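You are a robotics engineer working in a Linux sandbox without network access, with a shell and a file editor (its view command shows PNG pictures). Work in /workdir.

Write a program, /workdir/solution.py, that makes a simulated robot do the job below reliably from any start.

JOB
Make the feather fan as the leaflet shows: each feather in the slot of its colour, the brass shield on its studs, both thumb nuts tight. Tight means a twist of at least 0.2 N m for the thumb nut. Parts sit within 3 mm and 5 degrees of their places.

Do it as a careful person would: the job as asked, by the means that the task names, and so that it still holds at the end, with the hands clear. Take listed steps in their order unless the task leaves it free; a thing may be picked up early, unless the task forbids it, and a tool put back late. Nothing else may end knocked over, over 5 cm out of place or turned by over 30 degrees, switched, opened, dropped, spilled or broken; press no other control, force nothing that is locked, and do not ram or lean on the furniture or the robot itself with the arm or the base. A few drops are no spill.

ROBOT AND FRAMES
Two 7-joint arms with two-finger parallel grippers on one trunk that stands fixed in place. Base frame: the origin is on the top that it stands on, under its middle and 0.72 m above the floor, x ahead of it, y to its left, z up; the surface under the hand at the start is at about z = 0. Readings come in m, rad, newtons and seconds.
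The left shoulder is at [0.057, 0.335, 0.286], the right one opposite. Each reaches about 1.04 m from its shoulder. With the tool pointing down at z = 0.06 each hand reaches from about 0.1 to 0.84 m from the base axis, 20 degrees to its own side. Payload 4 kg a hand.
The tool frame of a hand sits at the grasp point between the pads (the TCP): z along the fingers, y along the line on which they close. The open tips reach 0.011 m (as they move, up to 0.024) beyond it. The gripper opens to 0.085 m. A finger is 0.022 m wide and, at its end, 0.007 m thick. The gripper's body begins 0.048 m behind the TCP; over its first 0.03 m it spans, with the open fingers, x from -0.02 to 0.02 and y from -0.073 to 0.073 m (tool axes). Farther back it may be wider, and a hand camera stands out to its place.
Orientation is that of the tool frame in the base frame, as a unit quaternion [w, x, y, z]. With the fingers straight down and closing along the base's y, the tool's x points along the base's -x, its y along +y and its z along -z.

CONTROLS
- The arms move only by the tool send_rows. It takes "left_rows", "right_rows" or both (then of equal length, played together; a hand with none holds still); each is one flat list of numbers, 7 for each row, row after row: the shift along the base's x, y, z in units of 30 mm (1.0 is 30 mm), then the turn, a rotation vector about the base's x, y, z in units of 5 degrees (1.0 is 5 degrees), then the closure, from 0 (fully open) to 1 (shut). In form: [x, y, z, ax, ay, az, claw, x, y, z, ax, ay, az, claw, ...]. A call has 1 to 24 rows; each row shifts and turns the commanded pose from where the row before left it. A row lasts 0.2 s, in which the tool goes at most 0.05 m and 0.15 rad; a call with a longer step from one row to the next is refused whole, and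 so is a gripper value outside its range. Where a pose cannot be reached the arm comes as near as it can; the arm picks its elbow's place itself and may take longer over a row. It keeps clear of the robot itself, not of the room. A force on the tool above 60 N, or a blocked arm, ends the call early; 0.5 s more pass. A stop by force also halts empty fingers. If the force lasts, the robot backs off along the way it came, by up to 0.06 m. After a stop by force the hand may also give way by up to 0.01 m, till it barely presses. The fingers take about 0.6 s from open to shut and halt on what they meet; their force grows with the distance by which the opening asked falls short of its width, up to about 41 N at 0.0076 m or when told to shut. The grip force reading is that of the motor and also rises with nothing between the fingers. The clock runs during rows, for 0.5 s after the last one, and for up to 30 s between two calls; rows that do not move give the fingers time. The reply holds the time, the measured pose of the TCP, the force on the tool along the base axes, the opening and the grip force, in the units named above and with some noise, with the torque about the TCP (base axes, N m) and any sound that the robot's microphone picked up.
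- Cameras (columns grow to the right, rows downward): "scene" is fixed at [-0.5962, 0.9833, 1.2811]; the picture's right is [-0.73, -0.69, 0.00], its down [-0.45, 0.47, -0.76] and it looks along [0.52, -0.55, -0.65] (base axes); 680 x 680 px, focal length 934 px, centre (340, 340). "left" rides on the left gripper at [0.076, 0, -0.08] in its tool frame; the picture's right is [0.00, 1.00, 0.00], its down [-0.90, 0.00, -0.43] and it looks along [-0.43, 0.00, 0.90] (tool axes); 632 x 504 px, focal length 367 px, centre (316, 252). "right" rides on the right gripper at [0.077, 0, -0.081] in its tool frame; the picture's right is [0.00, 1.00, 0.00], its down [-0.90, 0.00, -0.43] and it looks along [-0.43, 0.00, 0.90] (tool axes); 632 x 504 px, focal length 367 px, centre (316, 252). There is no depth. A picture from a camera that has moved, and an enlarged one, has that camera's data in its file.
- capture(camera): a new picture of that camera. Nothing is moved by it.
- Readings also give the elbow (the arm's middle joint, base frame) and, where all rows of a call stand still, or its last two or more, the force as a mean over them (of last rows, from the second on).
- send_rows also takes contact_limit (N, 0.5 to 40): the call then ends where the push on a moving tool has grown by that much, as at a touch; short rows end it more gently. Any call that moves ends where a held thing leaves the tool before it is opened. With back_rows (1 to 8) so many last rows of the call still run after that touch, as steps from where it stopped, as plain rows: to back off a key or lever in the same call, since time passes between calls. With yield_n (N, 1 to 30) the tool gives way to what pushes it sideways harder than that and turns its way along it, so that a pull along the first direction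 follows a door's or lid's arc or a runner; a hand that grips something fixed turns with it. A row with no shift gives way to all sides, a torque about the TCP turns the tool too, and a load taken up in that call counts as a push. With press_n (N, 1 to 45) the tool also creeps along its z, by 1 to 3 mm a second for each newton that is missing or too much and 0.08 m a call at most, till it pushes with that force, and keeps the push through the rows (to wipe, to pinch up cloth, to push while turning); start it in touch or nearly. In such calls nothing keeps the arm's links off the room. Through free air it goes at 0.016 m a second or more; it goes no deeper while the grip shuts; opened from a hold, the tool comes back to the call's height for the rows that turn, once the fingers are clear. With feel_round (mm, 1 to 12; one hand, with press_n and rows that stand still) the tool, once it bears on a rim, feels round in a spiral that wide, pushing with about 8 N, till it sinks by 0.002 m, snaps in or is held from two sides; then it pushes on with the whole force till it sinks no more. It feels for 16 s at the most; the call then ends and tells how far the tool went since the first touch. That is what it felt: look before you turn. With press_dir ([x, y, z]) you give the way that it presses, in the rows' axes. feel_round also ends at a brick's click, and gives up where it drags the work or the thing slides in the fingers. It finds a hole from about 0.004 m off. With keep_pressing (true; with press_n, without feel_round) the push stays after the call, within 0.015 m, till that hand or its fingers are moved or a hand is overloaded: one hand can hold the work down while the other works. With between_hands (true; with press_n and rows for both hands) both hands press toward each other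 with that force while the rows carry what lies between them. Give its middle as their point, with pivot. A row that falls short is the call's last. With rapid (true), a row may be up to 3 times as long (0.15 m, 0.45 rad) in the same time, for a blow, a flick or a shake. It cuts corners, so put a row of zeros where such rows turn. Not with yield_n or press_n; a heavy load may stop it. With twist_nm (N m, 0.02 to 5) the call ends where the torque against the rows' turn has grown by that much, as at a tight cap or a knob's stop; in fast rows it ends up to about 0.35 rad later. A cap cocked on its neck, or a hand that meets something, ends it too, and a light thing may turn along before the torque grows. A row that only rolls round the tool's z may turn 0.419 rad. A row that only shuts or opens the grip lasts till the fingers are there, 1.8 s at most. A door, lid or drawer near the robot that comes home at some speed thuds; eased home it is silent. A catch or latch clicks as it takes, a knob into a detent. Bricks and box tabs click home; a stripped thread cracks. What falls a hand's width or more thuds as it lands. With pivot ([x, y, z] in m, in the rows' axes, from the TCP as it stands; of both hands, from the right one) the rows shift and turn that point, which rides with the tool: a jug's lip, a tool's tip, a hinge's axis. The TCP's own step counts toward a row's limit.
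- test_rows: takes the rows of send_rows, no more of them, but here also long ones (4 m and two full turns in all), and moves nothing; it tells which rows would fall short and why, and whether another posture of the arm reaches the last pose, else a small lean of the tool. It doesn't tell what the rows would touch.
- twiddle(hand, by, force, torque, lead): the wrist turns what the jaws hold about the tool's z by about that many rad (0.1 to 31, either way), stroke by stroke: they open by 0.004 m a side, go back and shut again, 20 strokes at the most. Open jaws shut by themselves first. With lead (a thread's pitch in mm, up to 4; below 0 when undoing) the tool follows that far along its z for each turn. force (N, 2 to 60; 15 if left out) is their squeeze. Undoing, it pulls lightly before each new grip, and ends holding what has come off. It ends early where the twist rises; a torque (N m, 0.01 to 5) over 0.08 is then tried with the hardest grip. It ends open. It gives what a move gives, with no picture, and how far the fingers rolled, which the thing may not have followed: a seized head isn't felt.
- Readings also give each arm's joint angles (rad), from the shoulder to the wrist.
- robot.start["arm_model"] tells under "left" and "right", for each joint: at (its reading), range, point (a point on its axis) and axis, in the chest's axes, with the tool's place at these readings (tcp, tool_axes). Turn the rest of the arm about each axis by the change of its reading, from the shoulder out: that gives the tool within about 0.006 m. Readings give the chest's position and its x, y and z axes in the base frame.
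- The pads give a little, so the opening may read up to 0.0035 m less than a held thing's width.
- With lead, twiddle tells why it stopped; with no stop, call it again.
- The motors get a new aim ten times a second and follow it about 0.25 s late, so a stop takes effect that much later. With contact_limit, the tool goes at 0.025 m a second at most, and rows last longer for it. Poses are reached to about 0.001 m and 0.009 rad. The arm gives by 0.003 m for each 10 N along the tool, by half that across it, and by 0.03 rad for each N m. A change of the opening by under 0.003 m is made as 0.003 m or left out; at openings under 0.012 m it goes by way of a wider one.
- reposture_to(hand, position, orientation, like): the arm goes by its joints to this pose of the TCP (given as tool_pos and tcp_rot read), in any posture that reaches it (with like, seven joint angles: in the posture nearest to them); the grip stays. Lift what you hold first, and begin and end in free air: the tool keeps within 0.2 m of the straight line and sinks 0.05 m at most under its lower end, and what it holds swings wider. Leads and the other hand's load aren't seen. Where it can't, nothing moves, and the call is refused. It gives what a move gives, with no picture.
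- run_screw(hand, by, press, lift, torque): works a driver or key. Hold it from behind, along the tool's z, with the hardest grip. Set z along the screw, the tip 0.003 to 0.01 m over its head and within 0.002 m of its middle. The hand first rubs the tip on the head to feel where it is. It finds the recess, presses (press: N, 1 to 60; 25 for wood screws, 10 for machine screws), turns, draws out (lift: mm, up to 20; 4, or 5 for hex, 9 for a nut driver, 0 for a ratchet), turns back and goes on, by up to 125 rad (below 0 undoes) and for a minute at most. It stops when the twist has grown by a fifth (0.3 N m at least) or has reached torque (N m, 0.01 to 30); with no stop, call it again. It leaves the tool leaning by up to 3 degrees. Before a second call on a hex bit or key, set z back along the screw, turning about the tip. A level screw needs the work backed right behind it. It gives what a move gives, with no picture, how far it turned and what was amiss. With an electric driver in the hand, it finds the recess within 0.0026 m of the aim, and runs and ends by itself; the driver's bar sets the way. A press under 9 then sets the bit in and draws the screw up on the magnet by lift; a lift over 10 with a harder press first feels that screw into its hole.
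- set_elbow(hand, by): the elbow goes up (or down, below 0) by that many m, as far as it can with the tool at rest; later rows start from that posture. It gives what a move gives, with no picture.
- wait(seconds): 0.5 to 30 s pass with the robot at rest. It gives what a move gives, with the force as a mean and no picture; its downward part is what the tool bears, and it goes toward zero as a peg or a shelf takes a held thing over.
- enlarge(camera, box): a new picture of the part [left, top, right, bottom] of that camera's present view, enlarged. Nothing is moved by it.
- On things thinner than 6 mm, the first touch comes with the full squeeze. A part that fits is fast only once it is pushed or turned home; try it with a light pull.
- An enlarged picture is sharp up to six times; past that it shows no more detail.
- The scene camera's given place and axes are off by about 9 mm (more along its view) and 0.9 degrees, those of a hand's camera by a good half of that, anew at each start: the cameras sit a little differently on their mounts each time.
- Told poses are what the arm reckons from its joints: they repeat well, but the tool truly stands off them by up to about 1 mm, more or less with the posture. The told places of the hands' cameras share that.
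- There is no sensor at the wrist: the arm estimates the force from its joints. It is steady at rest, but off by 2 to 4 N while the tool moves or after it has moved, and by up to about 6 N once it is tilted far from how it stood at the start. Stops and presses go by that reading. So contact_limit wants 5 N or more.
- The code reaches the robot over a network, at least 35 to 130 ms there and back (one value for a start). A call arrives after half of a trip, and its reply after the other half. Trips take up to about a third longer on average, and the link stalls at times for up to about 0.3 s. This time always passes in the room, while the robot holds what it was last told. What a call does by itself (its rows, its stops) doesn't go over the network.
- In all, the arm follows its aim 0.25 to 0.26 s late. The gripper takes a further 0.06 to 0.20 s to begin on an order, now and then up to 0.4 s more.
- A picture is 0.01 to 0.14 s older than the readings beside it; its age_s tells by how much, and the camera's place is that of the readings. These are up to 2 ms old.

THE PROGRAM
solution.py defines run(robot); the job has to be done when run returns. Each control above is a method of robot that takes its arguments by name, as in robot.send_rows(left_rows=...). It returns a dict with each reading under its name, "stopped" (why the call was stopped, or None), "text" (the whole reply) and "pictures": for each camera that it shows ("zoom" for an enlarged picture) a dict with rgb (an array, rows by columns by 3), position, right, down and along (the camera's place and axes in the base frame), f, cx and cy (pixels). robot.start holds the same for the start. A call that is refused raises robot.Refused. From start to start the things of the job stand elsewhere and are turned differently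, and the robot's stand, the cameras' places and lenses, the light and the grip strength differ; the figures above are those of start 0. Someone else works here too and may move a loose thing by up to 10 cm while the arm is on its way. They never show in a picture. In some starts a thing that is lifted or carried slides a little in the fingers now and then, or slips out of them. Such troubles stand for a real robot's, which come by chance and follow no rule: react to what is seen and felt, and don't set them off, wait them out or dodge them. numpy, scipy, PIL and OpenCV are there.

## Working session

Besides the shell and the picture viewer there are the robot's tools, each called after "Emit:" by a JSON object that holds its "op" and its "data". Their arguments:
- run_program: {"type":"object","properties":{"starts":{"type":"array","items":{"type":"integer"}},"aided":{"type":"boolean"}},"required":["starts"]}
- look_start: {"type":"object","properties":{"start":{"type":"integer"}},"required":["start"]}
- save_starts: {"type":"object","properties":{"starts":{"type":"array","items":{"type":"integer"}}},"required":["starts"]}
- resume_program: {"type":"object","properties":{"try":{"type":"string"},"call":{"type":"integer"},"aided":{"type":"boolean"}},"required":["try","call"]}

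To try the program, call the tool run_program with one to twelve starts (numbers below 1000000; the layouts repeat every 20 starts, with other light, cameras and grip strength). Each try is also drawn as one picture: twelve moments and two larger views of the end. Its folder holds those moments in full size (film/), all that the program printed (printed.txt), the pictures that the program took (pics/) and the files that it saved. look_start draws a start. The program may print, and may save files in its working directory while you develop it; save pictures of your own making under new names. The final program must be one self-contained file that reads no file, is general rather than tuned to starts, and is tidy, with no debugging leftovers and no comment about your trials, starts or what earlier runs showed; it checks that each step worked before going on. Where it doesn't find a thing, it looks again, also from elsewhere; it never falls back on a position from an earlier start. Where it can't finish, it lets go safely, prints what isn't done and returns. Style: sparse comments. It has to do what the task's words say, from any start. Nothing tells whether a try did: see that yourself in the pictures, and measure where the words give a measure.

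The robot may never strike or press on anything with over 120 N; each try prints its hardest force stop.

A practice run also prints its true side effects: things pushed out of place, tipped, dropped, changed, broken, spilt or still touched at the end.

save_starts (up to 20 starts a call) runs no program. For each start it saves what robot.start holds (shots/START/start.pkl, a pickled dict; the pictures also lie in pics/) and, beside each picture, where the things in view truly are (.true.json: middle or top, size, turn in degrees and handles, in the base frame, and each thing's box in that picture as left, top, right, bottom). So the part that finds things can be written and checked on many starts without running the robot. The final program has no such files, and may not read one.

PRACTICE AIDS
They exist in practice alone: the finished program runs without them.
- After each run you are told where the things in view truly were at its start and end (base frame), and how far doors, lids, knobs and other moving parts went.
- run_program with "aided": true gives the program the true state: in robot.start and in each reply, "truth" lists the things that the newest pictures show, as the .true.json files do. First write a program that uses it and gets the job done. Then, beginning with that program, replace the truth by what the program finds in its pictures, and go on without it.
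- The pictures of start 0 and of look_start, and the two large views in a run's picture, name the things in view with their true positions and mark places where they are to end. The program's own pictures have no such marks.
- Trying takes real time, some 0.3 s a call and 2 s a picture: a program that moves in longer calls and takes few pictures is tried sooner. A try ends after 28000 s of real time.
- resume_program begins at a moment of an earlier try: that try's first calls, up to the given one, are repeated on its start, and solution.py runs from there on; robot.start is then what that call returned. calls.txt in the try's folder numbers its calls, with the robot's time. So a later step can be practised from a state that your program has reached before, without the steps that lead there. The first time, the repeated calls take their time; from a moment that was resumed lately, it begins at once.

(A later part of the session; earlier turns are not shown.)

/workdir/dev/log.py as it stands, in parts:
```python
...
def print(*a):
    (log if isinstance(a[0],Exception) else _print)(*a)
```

```bash
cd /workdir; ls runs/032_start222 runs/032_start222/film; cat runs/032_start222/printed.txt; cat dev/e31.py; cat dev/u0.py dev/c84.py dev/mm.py
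```

```text
runs/032_start222:
calls.txt
film
film.png
pics
printed.txt
solution.py

runs/032_start222/film:
00_0s.png
01_60s.png
02_97s.png
03_179s.png
04_254s.png
05_377s.png
06_587s.png
07_804s.png
08_1046s.png
09_1226s.png
10_1434s.png
11_1657s.png
the slot is not where it was
The fan is finished.
def run(robot):
    r0=robot.capture(camera='left'); st=dict(robot.start)
    import pickle; old=pickle.load(open('/workdir/shots/0/start.pkl','rb')) if 'arm_model' not in st else st
    robot.start.setdefault('arm_model',old['arm_model'])
    j=Job(robot); rig=j.rig; j.move_foot(shift(.31,.085)); j.surveyed=True
    j.holes=[Socket(shift(x,y,RACK)) for x,y in [(.3,.265),(.3,.327),(.3,.389),(.38,.295),(.38,.357),(.38,.419),(.3,-.235),(.3,-.297),(.3,-.359),(.38,-.265),(.38,-.327)]]
    for s in j.slots: s.holds=s.colour
    j.fitted=[(SHIELD,SHIELD_SEAT)]
    for n,hand in ((0,'right'),(1,'left')):
        axis=j.foot@shift(*STUDS[n]); at=level(axis,NUT_SEAT+.001)@shift(z=-.0075)@pointing(0,0)@shift(z=-.023)
        yaw=lambda:[(t.get('yaw'),t['centre']) for t in (robot.capture(camera=hand).get('truth') or []) if 'nut' in t['name'] and norm(t['centre'][:2]-axis[:2,3])<.03]
        j.go(hand,[shift(z=.05)@at,at],.034); rig.glide(hand,at,step=.01); print(hand,'before',yaw())
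        for tq in (.2,.3):
            r=robot.twiddle(hand=hand,by=.3,torque=tq,lead=1); rig.state=r; rig.asked[hand]=1
            print(tq,r['stopped'],'|',r['text'][:160].replace('\n',' ')); rig.open(hand,.034); print('after',yaw()); rig.glide(hand,at)
        rig.glide(hand,shift(z=.04)@rig.pose(hand))
"""offline helpers for runs of the final build (no log)"""
exec(open('/workdir/dev/d0.py').read()); use('j0.py','j1.py')
def raw(run,n):
    f=files('%s/pics/%03d_*.png'%(run,n))[0]; d=json.load(open(f[:-3]+'json')); d['rgb']=cv2.imread(f)[...,::-1]; return d
@cache
def setup(run):
    fs=[f for f in files(run+'/pics/*.png') if '000_' not in f]; cast={}
    for f in fs[:6]: cast.setdefault(f[:-4].split('_')[-1],colour_cast(cv2.imread(f)[...,::-1]))
    zs=[int(os.path.basename(f)[:3]) for f in fs if 'zoom' in f][:8]; C=Cameras(None); foot=shift(.31,.085); J=Job.__new__(Job); J.slots=[]; J.foot=foot
    for h,ns in (('left',zs[:4]),('right',zs[4:])):
        ss=[]
        for n in ns:
            p=Picture(raw(run,n),h,np.eye(4),cast[h]); p.hide(fingers(.085),p.told@inv(CAMERA)); pose,seen=J.sight_foot(p,around(np.array([.337,.085]),.08))
            if seen>.3: ss.append((p,p.project(apply(pose,DOT_CENTRES))))
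        foot=C.calibrate(h,ss,foot)
    return C.mount,cast,foot
def P(run,n,h,opening=.012,masks=10):
    M,cast,foot=setup(run); p=Picture(raw(run,n),h,M[h],cast[h]); p.tool=p.told@inv(CAMERA); return p.hide(fingers(opening)[:masks],p.tool)
"""where the tool stood for each zoom picture: c84.py RUN [from to]"""
exec(open('u0.py').read())
run=sys.argv[1]; a,b=map(int,sys.argv[2:4]) if len(sys.argv)>2 else (0,9999); last=None
for f in files(run+'/pics/*.json'):
    n=int(os.path.basename(f)[:3]) if os.path.basename(f)[3]=='_' else int(os.path.basename(f)[:4])
    if not a<=n<=b or n==0: continue
    d=json.load(open(f)); T=frame(Rot.from_matrix(np.c_[d['right'],d['down'],d['along']]).as_matrix(),d['position'])@inv(CAMERA)
    s='%s h%d t%d'%((T[:3,3]*1000).round().astype(int).tolist(),*heading_and_tilt(T))
    print(os.path.basename(f)[:-5],s,end=' | ')
"""mm.py RUN cols width n n n ..."""
import cv2,numpy as np,glob,sys
run,cols,w=sys.argv[1],int(sys.argv[2]),int(sys.argv[3]); ims=[]
for n in sys.argv[4:]:
    f=glob.glob('/workdir/runs/%s/pics/%03d_*.png'%(run,int(n)))[0]
    im=cv2.resize(cv2.imread(f),(w,w*4//5),interpolation=cv2.INTER_AREA); cv2.putText(im,n,(5,20),0,.7,(0,255,255),2); ims.append(im)
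while len(ims)%cols: ims.append(ims[0]*0)
cv2.imwrite('/workdir/pics/m.png',np.vstack([np.hstack(ims[i:i+cols]) for i in range(0,len(ims),cols)]))
```

View /workdir/runs/032_start222/film.png

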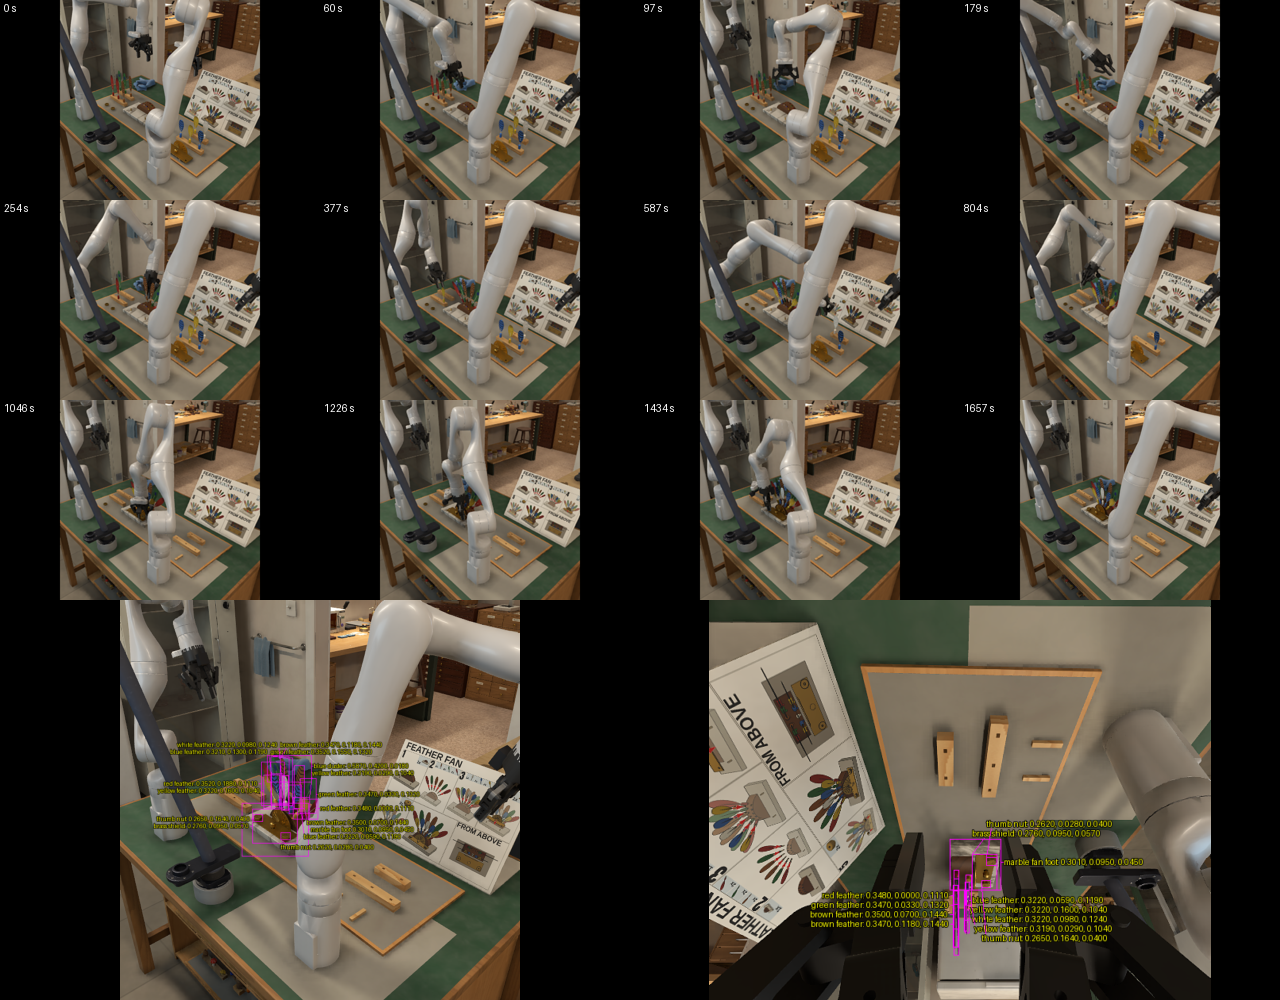

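View /workdir/runs/032_start213/film.png

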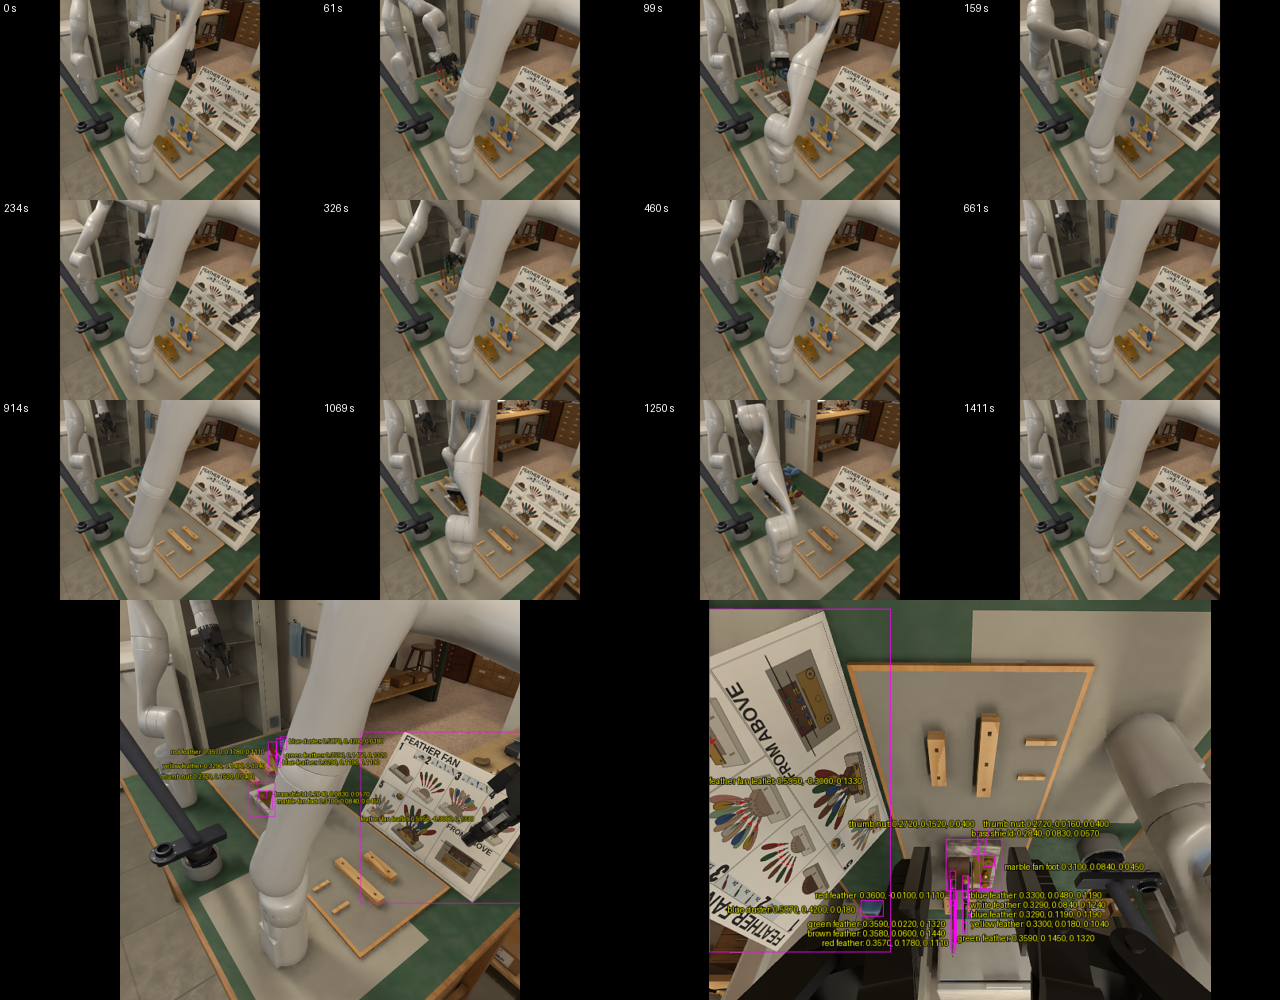

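```bash
cd /workdir && python - <<'E'
import cv2,glob,numpy as np,os
ims=[]
for s in range(212,224):
    fs=sorted(glob.glob('runs/032_start%d/pics/*.png'%s),key=lambda f:int(os.path.basename(f).split('_')[0]))
    print(s,[os.path.basename(f) for f in fs[-4:]],len(fs))
    im=cv2.resize(cv2.imread(fs[-1]),(474,378),interpolation=cv2.INTER_AREA); cv2.putText(im,str(s),(5,20),0,.7,(0,255,255),2); ims.append(im)
cv2.imwrite('pics/ends032.png',np.vstack([np.hstack(ims[i:i+4]) for i in range(0,12,4)]))
E
cd dev; python c84.py /workdir/runs/032_start222 0 720 | fold -w 4000 | head -c 9000
```

```text
212 ['559_zoom.png', '580_zoom.png', '601_zoom.png', '617_zoom.png'] 119
213 ['611_zoom.png', '632_zoom.png', '653_zoom.png', '670_zoom.png'] 132
214 ['519_zoom.png', '540_zoom.png', '561_zoom.png', '580_zoom.png'] 108
215 ['580_zoom.png', '601_zoom.png', '622_zoom.png', '639_zoom.png'] 123
216 ['564_zoom.png', '585_zoom.png', '606_zoom.png', '627_zoom.png'] 109
217 ['609_zoom.png', '629_zoom.png', '650_zoom.png', '671_zoom.png'] 121
218 ['583_zoom.png', '604_zoom.png', '625_zoom.png', '646_zoom.png'] 126
219 ['556_zoom.png', '577_zoom.png', '598_zoom.png', '615_zoom.png'] 117
220 ['592_zoom.png', '613_zoom.png', '634_zoom.png', '654_zoom.png'] 112
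221 ['590_zoom.png', '611_zoom.png', '632_zoom.png', '653_zoom.png'] 117
222 ['711_zoom.png', '732_zoom.png', '752_zoom.png', '773_zoom.png'] 150
223 ['624_zoom.png', '645_zoom.png', '666_zoom.png', '682_zoom.png'] 133
```

```bash
cd /workdir/dev && cat j1.py
```

```text
# ---- the job

WORKPLACE = np.array([[.1, -.55], [.55, .55]])
OVERVIEWS = [(np.array([.33, y, 0]), .15) for y in (-.27, .27)]
PARKING = {hand: shift(.34, .52 * SIDE[hand], .34) @ pointing(-90 * SIDE[hand], 25) for hand in HANDS}
TRIAL_OFFSETS = .001 * np.array([(0, 0), (1.8, 0), (-1.8, 0), (3.6, 0), (-3.6, 0), (0, 2), (0, -2)])


class Job:
    def __init__(self, robot):
        self.rig = Rig(robot)
        self.cameras = Cameras(self.rig)
        self.rows = [[Socket(on_arch(x, angle), colour, angle) for angle, colour in row.items()] for x, row in ROWS]
        self.slots, self.holes = sum(self.rows, []), []
        self.foot, self.surveyed = np.eye(4), False
        self.loose, self.fitted = {SHIELD.name: [], NUT.name: []}, []
        self.hand = self.bound_for = self.started = self.last_place = None
        self.lanes, self.pushes, self.parked = np.linspace(-.6, .6, 36), [], {}
        for hand in HANDS:
            q, grade, _ = self.rig.postures(hand, [PARKING[hand]], self.fixed())
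            elbow = self.rig.arms[hand].forward(q)[1][:, 3, 2]
            self.parked[hand] = q[np.argmax(3 * grade + 2 * elbow - .1 * np.abs(q[:, [0, 2]]).sum(1))]

    # -- room to move

    def far(self):
        return max(s.pose[0, 3] for s in self.holes + self.slots) + .15 if self.surveyed else WORKPLACE[1, 0]

    def fixed(self):
        """All but the feathers. A ramp stands for whatever lies beyond the parts, a slab for what is not yet seen."""
        far = self.far()
        ramp = [rod((far, y, 0), (far + .17, y, .265), .025, 10) for y in self.lanes]
        if not self.surveyed:
            return np.vstack([MAST, slab((.2, far), WORKPLACE[:, 1], .19, .04)] + ramp)
        pairs = combinations_with_replacement([hole.pose for hole in self.holes], 2)
        parts = [(self.foot, FOOT_SHAPE)] + [((a + b) / 2, RACK_SHAPE) for a, b in pairs if norm(a - b) < .073]
        parts += [(T, part.shape) for part in (SHIELD, NUT) for T in self.loose[part.name]]
        parts += [(self.foot @ T, part.shape) for part, T in self.fitted]
        return np.vstack([MAST] + ramp + [placed(T, shape) for T, shape in parts])

    def standing(self):
        return [s for s in self.holes + self.slots if s.holds]

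    def world(self):
        return np.vstack([self.fixed()] + [placed(s.feather_pose(), FEATHERS[s.holds].shape) for s in self.standing()])

    def grade(self, hand, path, opening, world, floor=BOARD):
        """1 if the hand can follow the path with room to spare, 0 if not at all."""
        bodies = {h: self.rig.body(h, self.parked[h]) for h in HANDS}
        near = np.vstack([world] + [body[:6] for body in bodies.values()])
        room = (hand_gap(path, opening, near, floor).min() + .002) / .004
        if room <= 0:
            return 0
        return min(room, self.rig.postures(hand, path, np.vstack([world, bodies[OTHER[hand]]]))[1].max(initial=0))

    def park(self, hand):
        rig = self.rig
        if norm(rig.pose(hand) - PARKING[hand]) > .05 and not rig.take_up(hand, [self.parked[hand]], self.world()):
            rig.travel(hand, [PARKING[hand]], self.world())

    def go(self, hand, path, opening=None, then=None):
        self.park(OTHER[hand])
        self.hand = hand
        if opening is not None:
            self.rig.open(hand, opening)
        self.rig.travel(hand, path, self.world(), then)

    # -- looking

    def look(self, hand, at, size):
        picture = self.cameras.take(hand, at, size)
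        for socket in self.standing():
            picture.hide([COLLAR[socket.holds], VANE[socket.holds]], socket.feather_pose())
        return picture

    def views(self, hand, places, size, look=None):
        """Pictures from those of the places that can be reached, from farther off where feathers are in the way."""
        for target, heading, tilt, distance in places:
            poses = np.array([viewpoint(target, heading, tilt, distance + more) for more in np.arange(0, .15, .015)])
            clear = np.min([hand_gap(poses, opening, self.world(), BOARD) for opening in (0, .085)], 0) > .02
            try:
                self.go(hand, [poses[np.argmax(clear) if clear.any() else -1]])
            except NoWay:
                continue
            self.rig.open(hand, .085)
            yield (look or self.look)(hand, target, size)

    def look_over(self, centre, reach):
        """Pictures of the table round a point, from above and aslant."""
        places = [(centre + side * reach * Y, 0, -22, .36) for side in (-1, 1)]
        places += [(centre, heading, 0, .38) for heading in (0, -60, 60, -120, 120)]
        return list(islice(self.views(HANDS[int(centre[1] < 0)], places, 1), 3))

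    def searches(self):
        """Pictures from ever other places, beginning where the last part was handled."""
        first = [] if self.last_place is None else [(np.r_[np.clip(self.last_place[:2], *WORKPLACE), 0], .08)]
        for centre, reach in first + OVERVIEWS + [((self.far() - .04) * X, .1)]:
            pictures = self.look_over(centre, reach)
            if pictures:
                yield pictures, np.minimum(around(centre, .2 + reach), (self.far(), np.inf))

    def sight_foot(self, picture, area):
        """Where the foot stands, going by its dots and by the feathers in it."""
        seated = [(inv(self.foot) @ slot.feather_pose(), slot.holds) for slot in self.slots if slot.holds]
        probes = FOOT_PROBES + [(apply(T, COLLAR_AXIS), colour, .05) for T, colour in seated]
        pose, score = best_of(fit[::-1] for fit in find_foot([picture], probes, area))
        if score < .4:
            return None, 0
        for T, colour in seated:
            picture.hide([COLLAR[colour], VANE[colour]], pose @ T)
        return align([picture], DOTS, pose, (1.5, 1.5, 4, 1, 1, 1), pose @ shift(*DOT_CENTRES.mean(0)))

    def move_foot(self, pose):
        for slot in self.slots:
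            slot.pose = pose @ inv(self.foot) @ slot.pose
        self.foot = pose

    def follow_foot(self):
        centre = self.foot[:3, 3]
        places = [(centre, *view, .36) for view in ((0, -22), (0, 0), (-45, 0), (45, 0))]
        for picture in self.views(HANDS[int(centre[1] > 0)], places, .45, self.cameras.take):
            pose, seen = self.sight_foot(picture, around(centre, .2))
            if seen > .35:
                if norm(apply(pose, DOT_CENTRES) - apply(self.foot, DOT_CENTRES), axis=1).max() > .004:
                    change = level(pose, 0) @ inv(self.foot)
                    self.move_foot(level(pose, 0))
                    self.follow_board(change)
                return

    def follow_board(self, change):
        """Sees whether the board, with its racks and loose parts, has moved along with the foot."""
        pictures = [picture for overview in OVERVIEWS for picture in self.look_over(*overview)]
        probes = [(np.vstack([apply(hole.pose, points) for hole in self.holes]), *rest) for points, *rest in RACK_PROBES]
        change = search(pictures, probes, np.array([np.eye(4), change]), (1, 1, 0, 0, 0, .2), 1)[0][1]
        for hole in self.holes:
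            hole.pose = change @ hole.pose
        self.loose = {name: [change @ T for T in poses] for name, poses in self.loose.items()}

    def survey(self):
        self.holes, self.loose = [], {SHIELD.name: [], NUT.name: []}
        pictures = [picture for centre, reach in OVERVIEWS for picture in self.look_over(centre, reach)]
        foot, seen = best_of(self.sight_foot(picture, WORKPLACE) for picture in pictures)
        if seen < .3:
            raise Mishap('the foot is not in sight')
        self.move_foot(level(foot, 0))
        for hand in HANDS:
            top, sightings = apply(self.foot, DOT_CENTRES.mean(0)), []
            places = [(top, *view, .27) for view in ((0, -22), (0, 12), (-50, 0), (50, 0), (-90, 0), (90, 0))]
            for picture in self.views(hand, places, .22):
                pose, seen = self.sight_foot(picture, around(top, .08))
                if seen > .3:
                    sightings.append((picture, picture.project(apply(pose, DOT_CENTRES))))
                if len(sightings) == 4:
                    break
            self.move_foot(self.cameras.calibrate(hand, sightings, self.foot))
        for picture in pictures:
            picture.pose = picture.told @ self.cameras.mount[picture.hand]
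        for colour, n in Counter(slot.colour for slot in self.slots).items():
            found = [T for score, T in find_standing(pictures, WORKPLACE, colour)[:n] if score > .65]
            self.holes += [Socket(T, holds=colour) for T in found]
            for picture, T in product(pictures, found):
                picture.hide([VANE[colour]], T)
        if len(self.holes) < len(self.slots) / 2:
            raise Mishap('the racks are not in sight')
        places = np.array([hole.pose[:3, 3] for hole in self.holes])
        steps = places[np.argsort(norm(places[:, None] - places, axis=2))[:, 1]] - places
        across = np.median(steps * np.sign(steps @ self.foot[:3, 1])[:, None], 0)
        for hole in self.holes:
            hole.pose = hole.pose @ turn(Z, np.degrees(np.arctan2(-across[0], across[1])))
        for part in (SHIELD, NUT):
            self.seek(part, pictures, WORKPLACE)
        self.surveyed = True

    def refit(self, picture, look, spread):
        """Corrects where the hand's load sits between the fingers."""
        load, tool = self.rig.load[picture.hand], self.rig.pose(picture.hand)
        load.pose = inv(tool) @ align([picture], look, tool @ load.pose, spread, tool @ PADS)[0]

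    def held(self, hand):
        return self.rig.pose(hand) @ self.rig.load[hand].pose

    # -- feathers

    def missing(self):
        return list((Counter(s.colour for s in self.slots) - Counter(s.holds for s in self.standing())).elements())

    def fill(self, row):
        """A fallen feather that cannot be got at waits until the others have left the racks."""
        for _ in range(5):
            if not any(self.recover(colour) for colour in set(self.missing())):
                break
        planner, open_row = Planner(self.rig, self.fixed(), self.parked), list(row)
        for colour in self.missing():
            spare = planner.spare(self.holes, open_row, colour)
            open_row = [slot for slot in open_row if slot is not spare]
        for source, target, hand, grasp in planner.plan(self.holes, open_row, self.slots):
            self.transfer(source, target, hand, feather_grasp(*grasp))
        if not all(slot.holds for slot in row):
            raise Mishap(f'a {self.missing()[0]} feather lies out of reach')

    def transfer(self, source, target, hand, grasp):
        colour, (off, over, home, back) = source.holds, feather_path(source.pose, grasp)
        self.go(hand, [off, back, home, over], GRASP_OPENING, feather_path(target.pose, grasp))
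        source.holds, self.bound_for = None, target
        if source.colour:
            pose = self.sight_seated(hand, colour, source.feather_pose())
        else:
            pose = self.sight_racked(hand, colour, source.pose)
            source.pose = level(pose, RACK)
        self.draw(hand, colour, pose, grasp)
        self.deliver(hand, colour, target, grasp)

    def sight_racked(self, hand, colour, pose):
        picture = self.look(hand, apply(pose, .015 * Z), .09)
        pose, seen = align([picture], [COLLAR[colour]], pose, (3, 3, .5, 0, 0, 0))
        if seen < .1 or seen + share([picture], apply(pose, COLLAR_AXIS), colour) / 2 < .24:
            raise Mishap(f'the {colour} feather is not in its rack')
        return pose

    def sight_seated(self, hand, colour, pose):
        picture, look = self.look(hand, apply(pose, .015 * Z), .09), 2 * [COLLAR[colour]] + [VANE[colour]]
        pose, seen = align([picture], look, pose, (.6, .6, 4, 3, 1.5, 0), pose @ shift(z=-.005))
        if seen < .17:
            raise Mishap(f'the {colour} feather does not stand where it was put')
        return pose

    def draw(self, hand, colour, pose, grasp):
        rig, (off, _, home, back) = self.rig, feather_path(pose, grasp)
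        rig.open(hand, GRASP_OPENING)
        rig.glide(hand, back, home, step=.01)
        rig.seize(hand, FEATHERS[colour], pose, grasp)
        try:
            rig.glide(hand, pose @ shift(z=.035) @ grasp, step=.008)
        except Mishap:
            rig.load[hand] = None
            rig.glide(hand, home, step=.003, contact_limit=6)
            raise
        rig.glide(hand, off, step=.012)

    def deliver(self, hand, colour, socket, grasp):
        rig = self.rig
        self.go(hand, feather_path(socket.pose, grasp))
        for _ in range(3):
            try:
                seat = self.insert(hand, colour, socket)
            except Mishap:
                # A feather that has slid down into the socket, or sticks in it, is left there.
                sunk = rig.opening(hand) < .009 and (inv(socket.pose) @ self.held(hand))[2, 3] < TANG + .008
                if sunk or not rig.move(hand, .05 * socket.pose[:3, 2], contact_limit=10):
                    rig.load[hand] = None
                raise
            rest = Socket(seat, angle=socket.angle).feather_pose()
            self.release(hand, rest, feather_path(seat, grasp)[0])
            pose = self.sight_seated(hand, colour, rest)
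            if (inv(seat) @ pose)[2, 3] < (.001 if socket.colour else .002):
                socket.holds = colour
                return
            self.draw(hand, colour, pose, grasp)
        raise Mishap(f'the {colour} feather does not stay down')

    def release(self, hand, rest, off):
        """Opens as far as the neighbours allow. The feather sags to its rest; a pad that it leant on would drag it up."""
        tool, world = self.rig.pose(hand), self.world()
        sag = np.clip(apply(rest - self.held(hand), .019 * Z) @ tool[:3, 1], -.002, .002)
        way_out = lambda aside: [tool @ shift(y=aside), tool @ shift(y=aside, z=-.028)]

        def room(opening, aside):
            own = opening / 2 - .006 - max(abs(aside - .4 * sag), abs(aside - 1.2 * sag))
            return min(own, hand_gap(way_out(aside), opening, world, BOARD).min() + .002)

        opening, aside = max(product(np.linspace(RELEASE_OPENING, GRASP_OPENING, 4), np.linspace(-.002, .002, 9)),
                             key=lambda way: room(*way))
        self.rig.open(hand, opening)
        self.rig.glide(hand, *way_out(aside), off, step=.008)

    def insert(self, hand, colour, socket):
        rig, load, seat = self.rig, self.rig.load[hand], socket.pose
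        height = lambda: (inv(seat) @ self.held(hand))[2, 3]
        gripped, first_miss = self.sight_tang(hand, colour, load.pose), 0
        x, y, _ = seat[:3, :3].T @ rig.pose(hand)[:3, 2]
        ahead = unit(np.array([x, y, 0]))
        for far, aside in TRIAL_OFFSETS:
            offset = far * np.sign(first_miss) * ahead + aside * np.cross(Z, ahead)
            tool = lambda u: seat @ shift(*offset + u * Z) @ inv(load.pose)
            rig.glide(hand, tool(TANG + .006), step=.012)
< truncated lines 288-478 >
...3 * sum(way @ unit(move) > .7 for way in futile)
                ways.append((merit, start, move + .003 * unit(move)))
        leans = [np.eye(4)] + [turn(axis, angle) for axis in (X, Y) for angle in (-22, 22)]
        for (_, start, move), lean, side, hand in product(sorted(ways, key=lambda way: -way[0]), leans, (-90, 90), HANDS):
            low = start @ lean @ pointing(side, 0) @ shift(z=-fingertip(0))
            path = [shift(z=.07) @ low, low, shift(*move / 2) @ low, shift(*move) @ low]
            if self.grade(hand, path, 0, world, floor) > .5:
                self.pushes.append((pose[:3, 3], unit(move)))
                self.go(hand, path, 0)
                rig.glide(hand, shift(z=.01) @ low, step=.008, contact_limit=8)
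                rig.reach_for(hand, shift(z=-.008) @ low)
                rig.move(hand, .001 * Z)
                rig.move(hand, move, step=.004, contact_limit=9)
                rig.move(hand, .06 * Z)
                self.last_place = path[-1][:3, 3]
                return True
        return False

    # -- shield and nuts

    def seek(self, part, pictures, area):
        for pose in part.find(pictures, area):
            known = [(other, T) for other in (SHIELD, NUT) for T in self.loose[other.name]]
            known += [(other, self.foot @ T) for other, T in self.fitted if other is part]
            gaps = [ball_gap(pose[None, None, :3, 3], 0, placed(T, other.shape))[0] for other, T in known]
            if min(gaps, default=1) > .008 and sum(other is part for other, _ in known) < part.number:
                self.loose[part.name].append(pose)

    def fetch(self, part, grasps, placing):
        """Picks up a loose part with the first hand and grasp that also suit the path placing(grasp)."""
        rig, known = self.rig, self.loose[part.name]
        for pictures, area in () if known else self.searches():
            self.seek(part, pictures, area)
            if known:
                break
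        if not known:
            raise Mishap(f'a {part.name} is not to be found')
        pose, world = known[0], self.world()
        to_foot = (self.foot - pose)[:2, 3]
        inward = .06 * unit(to_foot) if norm(to_foot) > .17 else -.01 * self.foot[:2, 0]
        descent = lambda T: [shift(*inward * T[2, 2] ** 2, .09) @ T, shift(z=.03) @ T, T, shift(*inward, .045) @ T]
        floor = min(BOARD, *(apply(pose, solid.points)[:, 2].min() + .001 for solid in part.look))
        opening = part.width + .012
        best = 0, 0, None, None
        for grasp, hand in product(grasps, HANDS):
            if best[0] < 1 and (grade := self.grade(hand, descent(pose @ grasp), opening, world, floor)):
                both = min(grade, self.grade(hand, placing(grasp), opening, world)) if grasp[2, 2] < 0 else 0
                best = max(best, (round(both, 1), min(grade, .5), hand, grasp), key=lambda way: way[:2])
        both, grade, hand, grasp = best
        if not grade:
            known.pop(0)
            raise Mishap(f'the {part.name} lies out of reach')
        self.go(hand, descent(pose @ grasp), .06, placing(grasp))
        known.pop(0)
        for leg, spread in ((1, (3, 3, 1, .5, .5, 2)), (2, (1.5, 1.5, .7, .5, .5, 1))):
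            picture = self.look(hand, pose[:3, 3], .08 + 2 * np.abs(part.shape[:, 1]).max())
            pose, seen = best_of(align([picture], part.look, pose @ flip, spread, level(pose, pose[2, 3])) for flip in part.flips)
            if seen < .3:
                raise Mishap(f'the {part.name} is not where it was')
            if pose[2, 2] * grasp[2, 2] > 0:
                known.insert(0, pose)
                raise Mishap(f'the {part.name} lies the other way up')
            rig.open(hand, (.06, opening)[leg - 1])
            rig.glide(hand, descent(pose @ grasp)[leg], step=.005, contact_limit=10)
        rig.seize(hand, part, pose, grasp)
        rig.glide(hand, *descent(pose @ grasp)[1::2], step=.01)
        if not both:
            raise Mishap(f'the {part.name} has to be laid down and taken anew')
        return hand, grasp

    def sight_seat(self, picture):
        picture.hide(SHIELD_LOOK, self.held(picture.hand))
        foot, seen = align([picture], STUD_LOOK, self.foot, (1.2, 1.2, .3, 0, 0, .3))
        return (foot if seen > .2 else self.foot) @ SHIELD_SEAT

    def sight_stud(self, picture, axis):
        """A stud is faint against the shield, so the marble's edge is fitted along with it."""
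        picture.hide(NUT_LOOK, self.held(picture.hand))
        look = [Solid(apply(inv(axis) @ self.foot, MARBLE_LOOK.points), 'white')] + 3 * [STUD_IN_SHIELD]
        pose, seen = best_of(align([picture], look, axis @ shift(*start), (2, 2, .3, 0, 0, .3))
                             for start in (0 * Z, *ring(.003, n=4)))
        return pose if seen > .3 else axis

    def feel_round(self, hand):
        self.rig.send(hand, [np.zeros(6)] * 2, press_n=8, feel_round=4, press_dir=[0, 0, -1])

    def fit_shield(self):
        rig, seat = self.rig, self.foot @ SHIELD_SEAT
        placing = lambda grasp: [shift(z=z) @ seat @ grasp for z in (.06, .02, 0)]
        hand, grasp = self.fetch(SHIELD, [shield_grasp(*way) for way in BRASS_GRASPS], placing)
        aside = (inv(seat) @ self.held(hand))[1, 3]
        for y in (.2, .1):
            via = seat @ shift(-.006, y * np.sign(aside), .027) @ grasp
            if abs(aside) > y + .03 and self.grade(hand, [via], SHIELD.width, self.world()) > .5:
                self.go(hand, [via], then=placing(grasp))
        self.go(hand, placing(grasp))
        load = rig.load[hand]
        for x, y in TRIAL_OFFSETS[[0, 0, 1, 2, 5, 6]] / 2:
            tool = lambda z: seat @ shift(x, y, z) @ inv(load.pose)
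            picture = self.look(hand, self.held(hand)[:3, 3], 1)
            for spread in ((2, .7, 2, 2, 5, 5), (1, .5, 1, 1, 2, 1)):
                self.refit(picture, SHIELD_LOOK, spread)
            seat = self.sight_seat(picture)
            rig.glide(hand, tool(.022), step=.01)
            self.refit(self.look(hand, self.held(hand)[:3, 3], 1), SHIELD_LOOK, (1, .5, 1, 1, 2, 1))
            rig.glide(hand, tool(.02))
            if not rig.glide(hand, tool(.011), step=.001, contact_limit=6):
                self.feel_round(hand)
            if self.held(hand)[2, 3] < STUD_TOP - .003:
                rig.move(hand, (MARBLE - .002 - self.held(hand)[2, 3]) * Z, step=.002, contact_limit=7)
            if self.held(hand)[2, 3] < MARBLE + .004:
                break
            rig.move(hand, (MARBLE + .06 - self.held(hand)[2, 3]) * Z)
        else:
            raise Mishap('the shield does not go onto its studs')
        rig.open(hand, .034)
        rig.move(hand, .05 * Z)
        pose, seen = align([self.look(hand, seat[:3, 3], 1)], SHIELD_LOOK, seat, (1, 1, 2.5, 1.5, 1.5, .7))
        if seen < .25 or np.abs(apply(pose, SHIELD_SHAPE[:, :3]) - apply(seat, SHIELD_SHAPE[:, :3])).mean(0).max() > .0045:
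            raise Mishap('the shield does not lie flat on the foot')
        self.fitted.append((SHIELD, inv(self.foot) @ seat))

    def stroke(self, axis):
        """Tool poses: standing off a stud, then the start, the middle and the end of one turning stroke."""
        poses = [level(axis, NUT_SEAT + .001) @ nut_grasp(heading, 8, .0075) for heading in (40, 0, -40)]
        return [shift(-.01, 0, .045) @ poses[0]] + poses

    def sight_nut(self, hand, axis):
        """How far the nut on this stud still stands above the shield."""
        picture = self.look(hand, level(axis, NUT_SEAT)[:3, 3], .07)
        fits = [align([picture], NUT_LOOK, level(axis, NUT_SEAT + gap), (.5, .5, 2, 0, 0, 0)) for gap in (0, .003, .006)]
        pose, seen = best_of(fits)
        if seen < .2:
            raise Mishap('the thumb nut is not on its stud')
        return pose[2, 3] - NUT_SEAT

    def start_nut(self, n):
        rig, axis = self.rig, self.foot @ shift(*STUDS[n])
        hand, _ = self.fetch(NUT, NUT_GRASPS, lambda grasp: self.stroke(axis))
        load = rig.load[hand]
        self.go(hand, self.stroke(axis))
        for x, y in TRIAL_OFFSETS[[0, 0, 1, 2, 5, 6]]:
            picture = self.look(hand, self.held(hand)[:3, 3] - .015 * Z, .1)
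            self.refit(picture, NUT_LOOK, (2, .5, 2, .5, 4, 0))
            axis = self.sight_stud(picture, self.foot @ shift(*STUDS[n]))
            above = frame(self.held(hand)[:3, :3], axis[:3, 3] + (x, y, 0))
            rig.glide(hand, level(above, STUD_TOP + NUT_HEIGHT + .003) @ inv(load.pose), step=.01)
            if not rig.glide(hand, level(above, STUD_TOP + NUT_HEIGHT - .006) @ inv(load.pose), step=.001, contact_limit=6):
                self.feel_round(hand)
            *aside, height = (self.held(hand) - axis)[:3, 3]
            if norm(aside) < .005 and MARBLE + height < STUD_TOP + NUT_HEIGHT - .004:
                break
            rig.glide(hand, self.stroke(axis)[0], step=.008)
        else:
            raise Mishap('the thumb nut does not go onto its stud')
        axis = frame(self.foot[:3, :3], self.held(hand)[:3, 3])
        rig.open(hand, .034)
        rig.glide(hand, shift(z=.015) @ rig.pose(hand), self.stroke(axis)[0], step=.01)
        gap = self.sight_nut(hand, axis)
        if not .0025 < gap < .0105:
            self.loose[NUT.name].insert(0, level(axis, NUT_SEAT + gap))
            raise Mishap('the thumb nut does not sit on the thread')
        self.fitted.append((NUT, inv(self.foot) @ level(axis, NUT_SEAT + .006)))
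        self.started = hand, gap

    def tighten(self):
        """Turns the nut that was put on last until it has come down and stops the twist, stroke after stroke."""
        rig, (hand, first), axis = self.rig, self.started, self.foot @ self.fitted[-1][1]
        off, *stroke = path = self.stroke(axis)
        strokes = stops = 0
        for _ in range(8):
            self.go(hand, path, .034)
            down = self.sight_nut(hand, axis) < max(.003, first - .003)
            if stops > 2 and (down or strokes > 22) or down and strokes > 39:
                return
            rig.glide(hand, shift(z=.015) @ stroke[0], stroke[0], step=.01)
            for _ in range(8):
                strokes += 1
                stopped = not rig.glide(hand, *stroke[1:], opening=0, twist_nm=.45)
                rig.glide(hand, stroke[0], opening=.034)
                stops += stopped
                if stopped and stops > 2:
                    break
            rig.glide(hand, shift(z=.015) @ stroke[0], off, step=.01)
        raise Mishap('the thumb nut does not come down tight')

    # -- when a step goes wrong

    def let_go(self):
        """Sets down what the working hand holds, and draws the hand back."""
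        rig, hand = self.rig, self.hand
        if hand is None:
            return
        load = rig.load[hand]
        if load and load.part.colour and abs(load.width - load.part.width) < .0013 and not load.shelved:
            self.shelve(hand, load)
        if rig.load[hand] and load.width > .001:
            self.set_down(hand, load)
        self.last_place = rig.pose(hand)[:3, 3]
        if not rig.asked[hand]:
            rig.open(hand, max(rig.opening(hand) + .006, RELEASE_OPENING))
        if self.last_place[2] < .2:
            back = rig.pose(hand) @ shift(z=-.03)
            rig.glide(hand, back, shift(z=.03) @ back, step=.006, contact_limit=10)
        self.hand = None

    def shelve(self, hand, load):
        load.shelved, grasp, world = True, inv(load.pose), self.world()
        for hole in sorted(self.holes, key=lambda hole: norm((hole.pose - self.held(hand))[:3, 3])):
            if not hole.holds and self.grade(hand, feather_path(hole.pose, grasp), RELEASE_OPENING, world) > .1:
                return self.deliver(hand, load.part.colour, hole, grasp)

    def set_down(self, hand, load):
        """Lays the load on a free spot of the board, where it can be taken up well."""
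        rig, part, world = self.rig, load.part, self.world()
        if abs(load.width - part.width) > .002 and load.shape is part.shape:
            load.shape = part.shape + [0, 0, 0, .012]
            if part.colour:
                # A feather that slides off its collar is caught by the quill, its vane flat between the pads.
                load.pose = inv(shift(z=.025) @ feather_grasp(90, heading_and_tilt(load.pose)[1]))
            if not rig.move(hand, .06 * Z, contact_limit=10):
                return
        rest = part.laid(inv(load.pose))
        tool = rest @ inv(load.pose)
        tool[2, 3] += max(0, .002 - hand_gap(tool, load.width + .006, world[:0], 0)[0])
        places = np.array([shift(*self.foot[:2, 3] + (x, y), BOARD) @ turn(Z, yaw) for x, y, yaw in
                           product(np.arange(-.06, .1, .02), np.arange(-.36, .37, .02), range(0, 360, 30))])
        lying = apply(rest, part.shape[::5, :3]) @ places[:, :3, :3].transpose(0, 2, 1) + places[:, None, :3, 3]
        room = ball_gap(lying * [1, 1, 0] + .02 * Z, 0, world) + .006 * rig.random.random(len(places))
        handy = lambda place: any(all(self.grade(h, approach(place @ T), part.width + .006, world) > .6
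                                      for T in part.retakes) for h in HANDS)
        for choosy in (True, False):
            for place in places[np.argsort(-room)[:min(400, (room > .02).sum())]]:
                path = [shift(z=.08) @ place @ tool, place @ tool]
                if self.grade(hand, path, load.width + .006, world) > .6 and (not choosy or handy(place)):
                    self.go(hand, path)
                    rig.glide(hand, path[1], step=.004, contact_limit=6)
                    return
        raise Mishap(f'there is no room to set the {part.name} down')

    def persist(self, step, *arguments):
        for attempt in range(14):
            try:
                if attempt:
                    self.let_go()
                    if self.surveyed:
                        self.follow_foot()
                step(*arguments)
                return True
            except (Mishap, self.rig.robot.Refused) as mishap:
                print(mishap)
                self.rig.setbacks += [self.rig.aim] * bool(self.rig.aim)
        return False

    def withdraw(self):
        self.let_go()
        for hand in HANDS:
            self.park(hand)


def run(robot):
    job = Job(robot)
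    steps = [('finding the parts', job.survey),
             ('the long feathers', job.fill, job.rows[0]),
             ('the short feathers', job.fill, job.rows[1]),
             ('the shield', job.fit_shield),
             ('putting on the first thumb nut', job.start_nut, 0),
             ('tightening the first thumb nut', job.tighten),
             ('putting on the second thumb nut', job.start_nut, 1),
             ('tightening the second thumb nut', job.tighten)]
    while steps and job.persist(*steps[0][1:]):
        steps.pop(0)
    job.persist(job.withdraw)
    print('Not done: ' + ', '.join(step[0] for step in steps) if steps else 'The fan is finished.')
```

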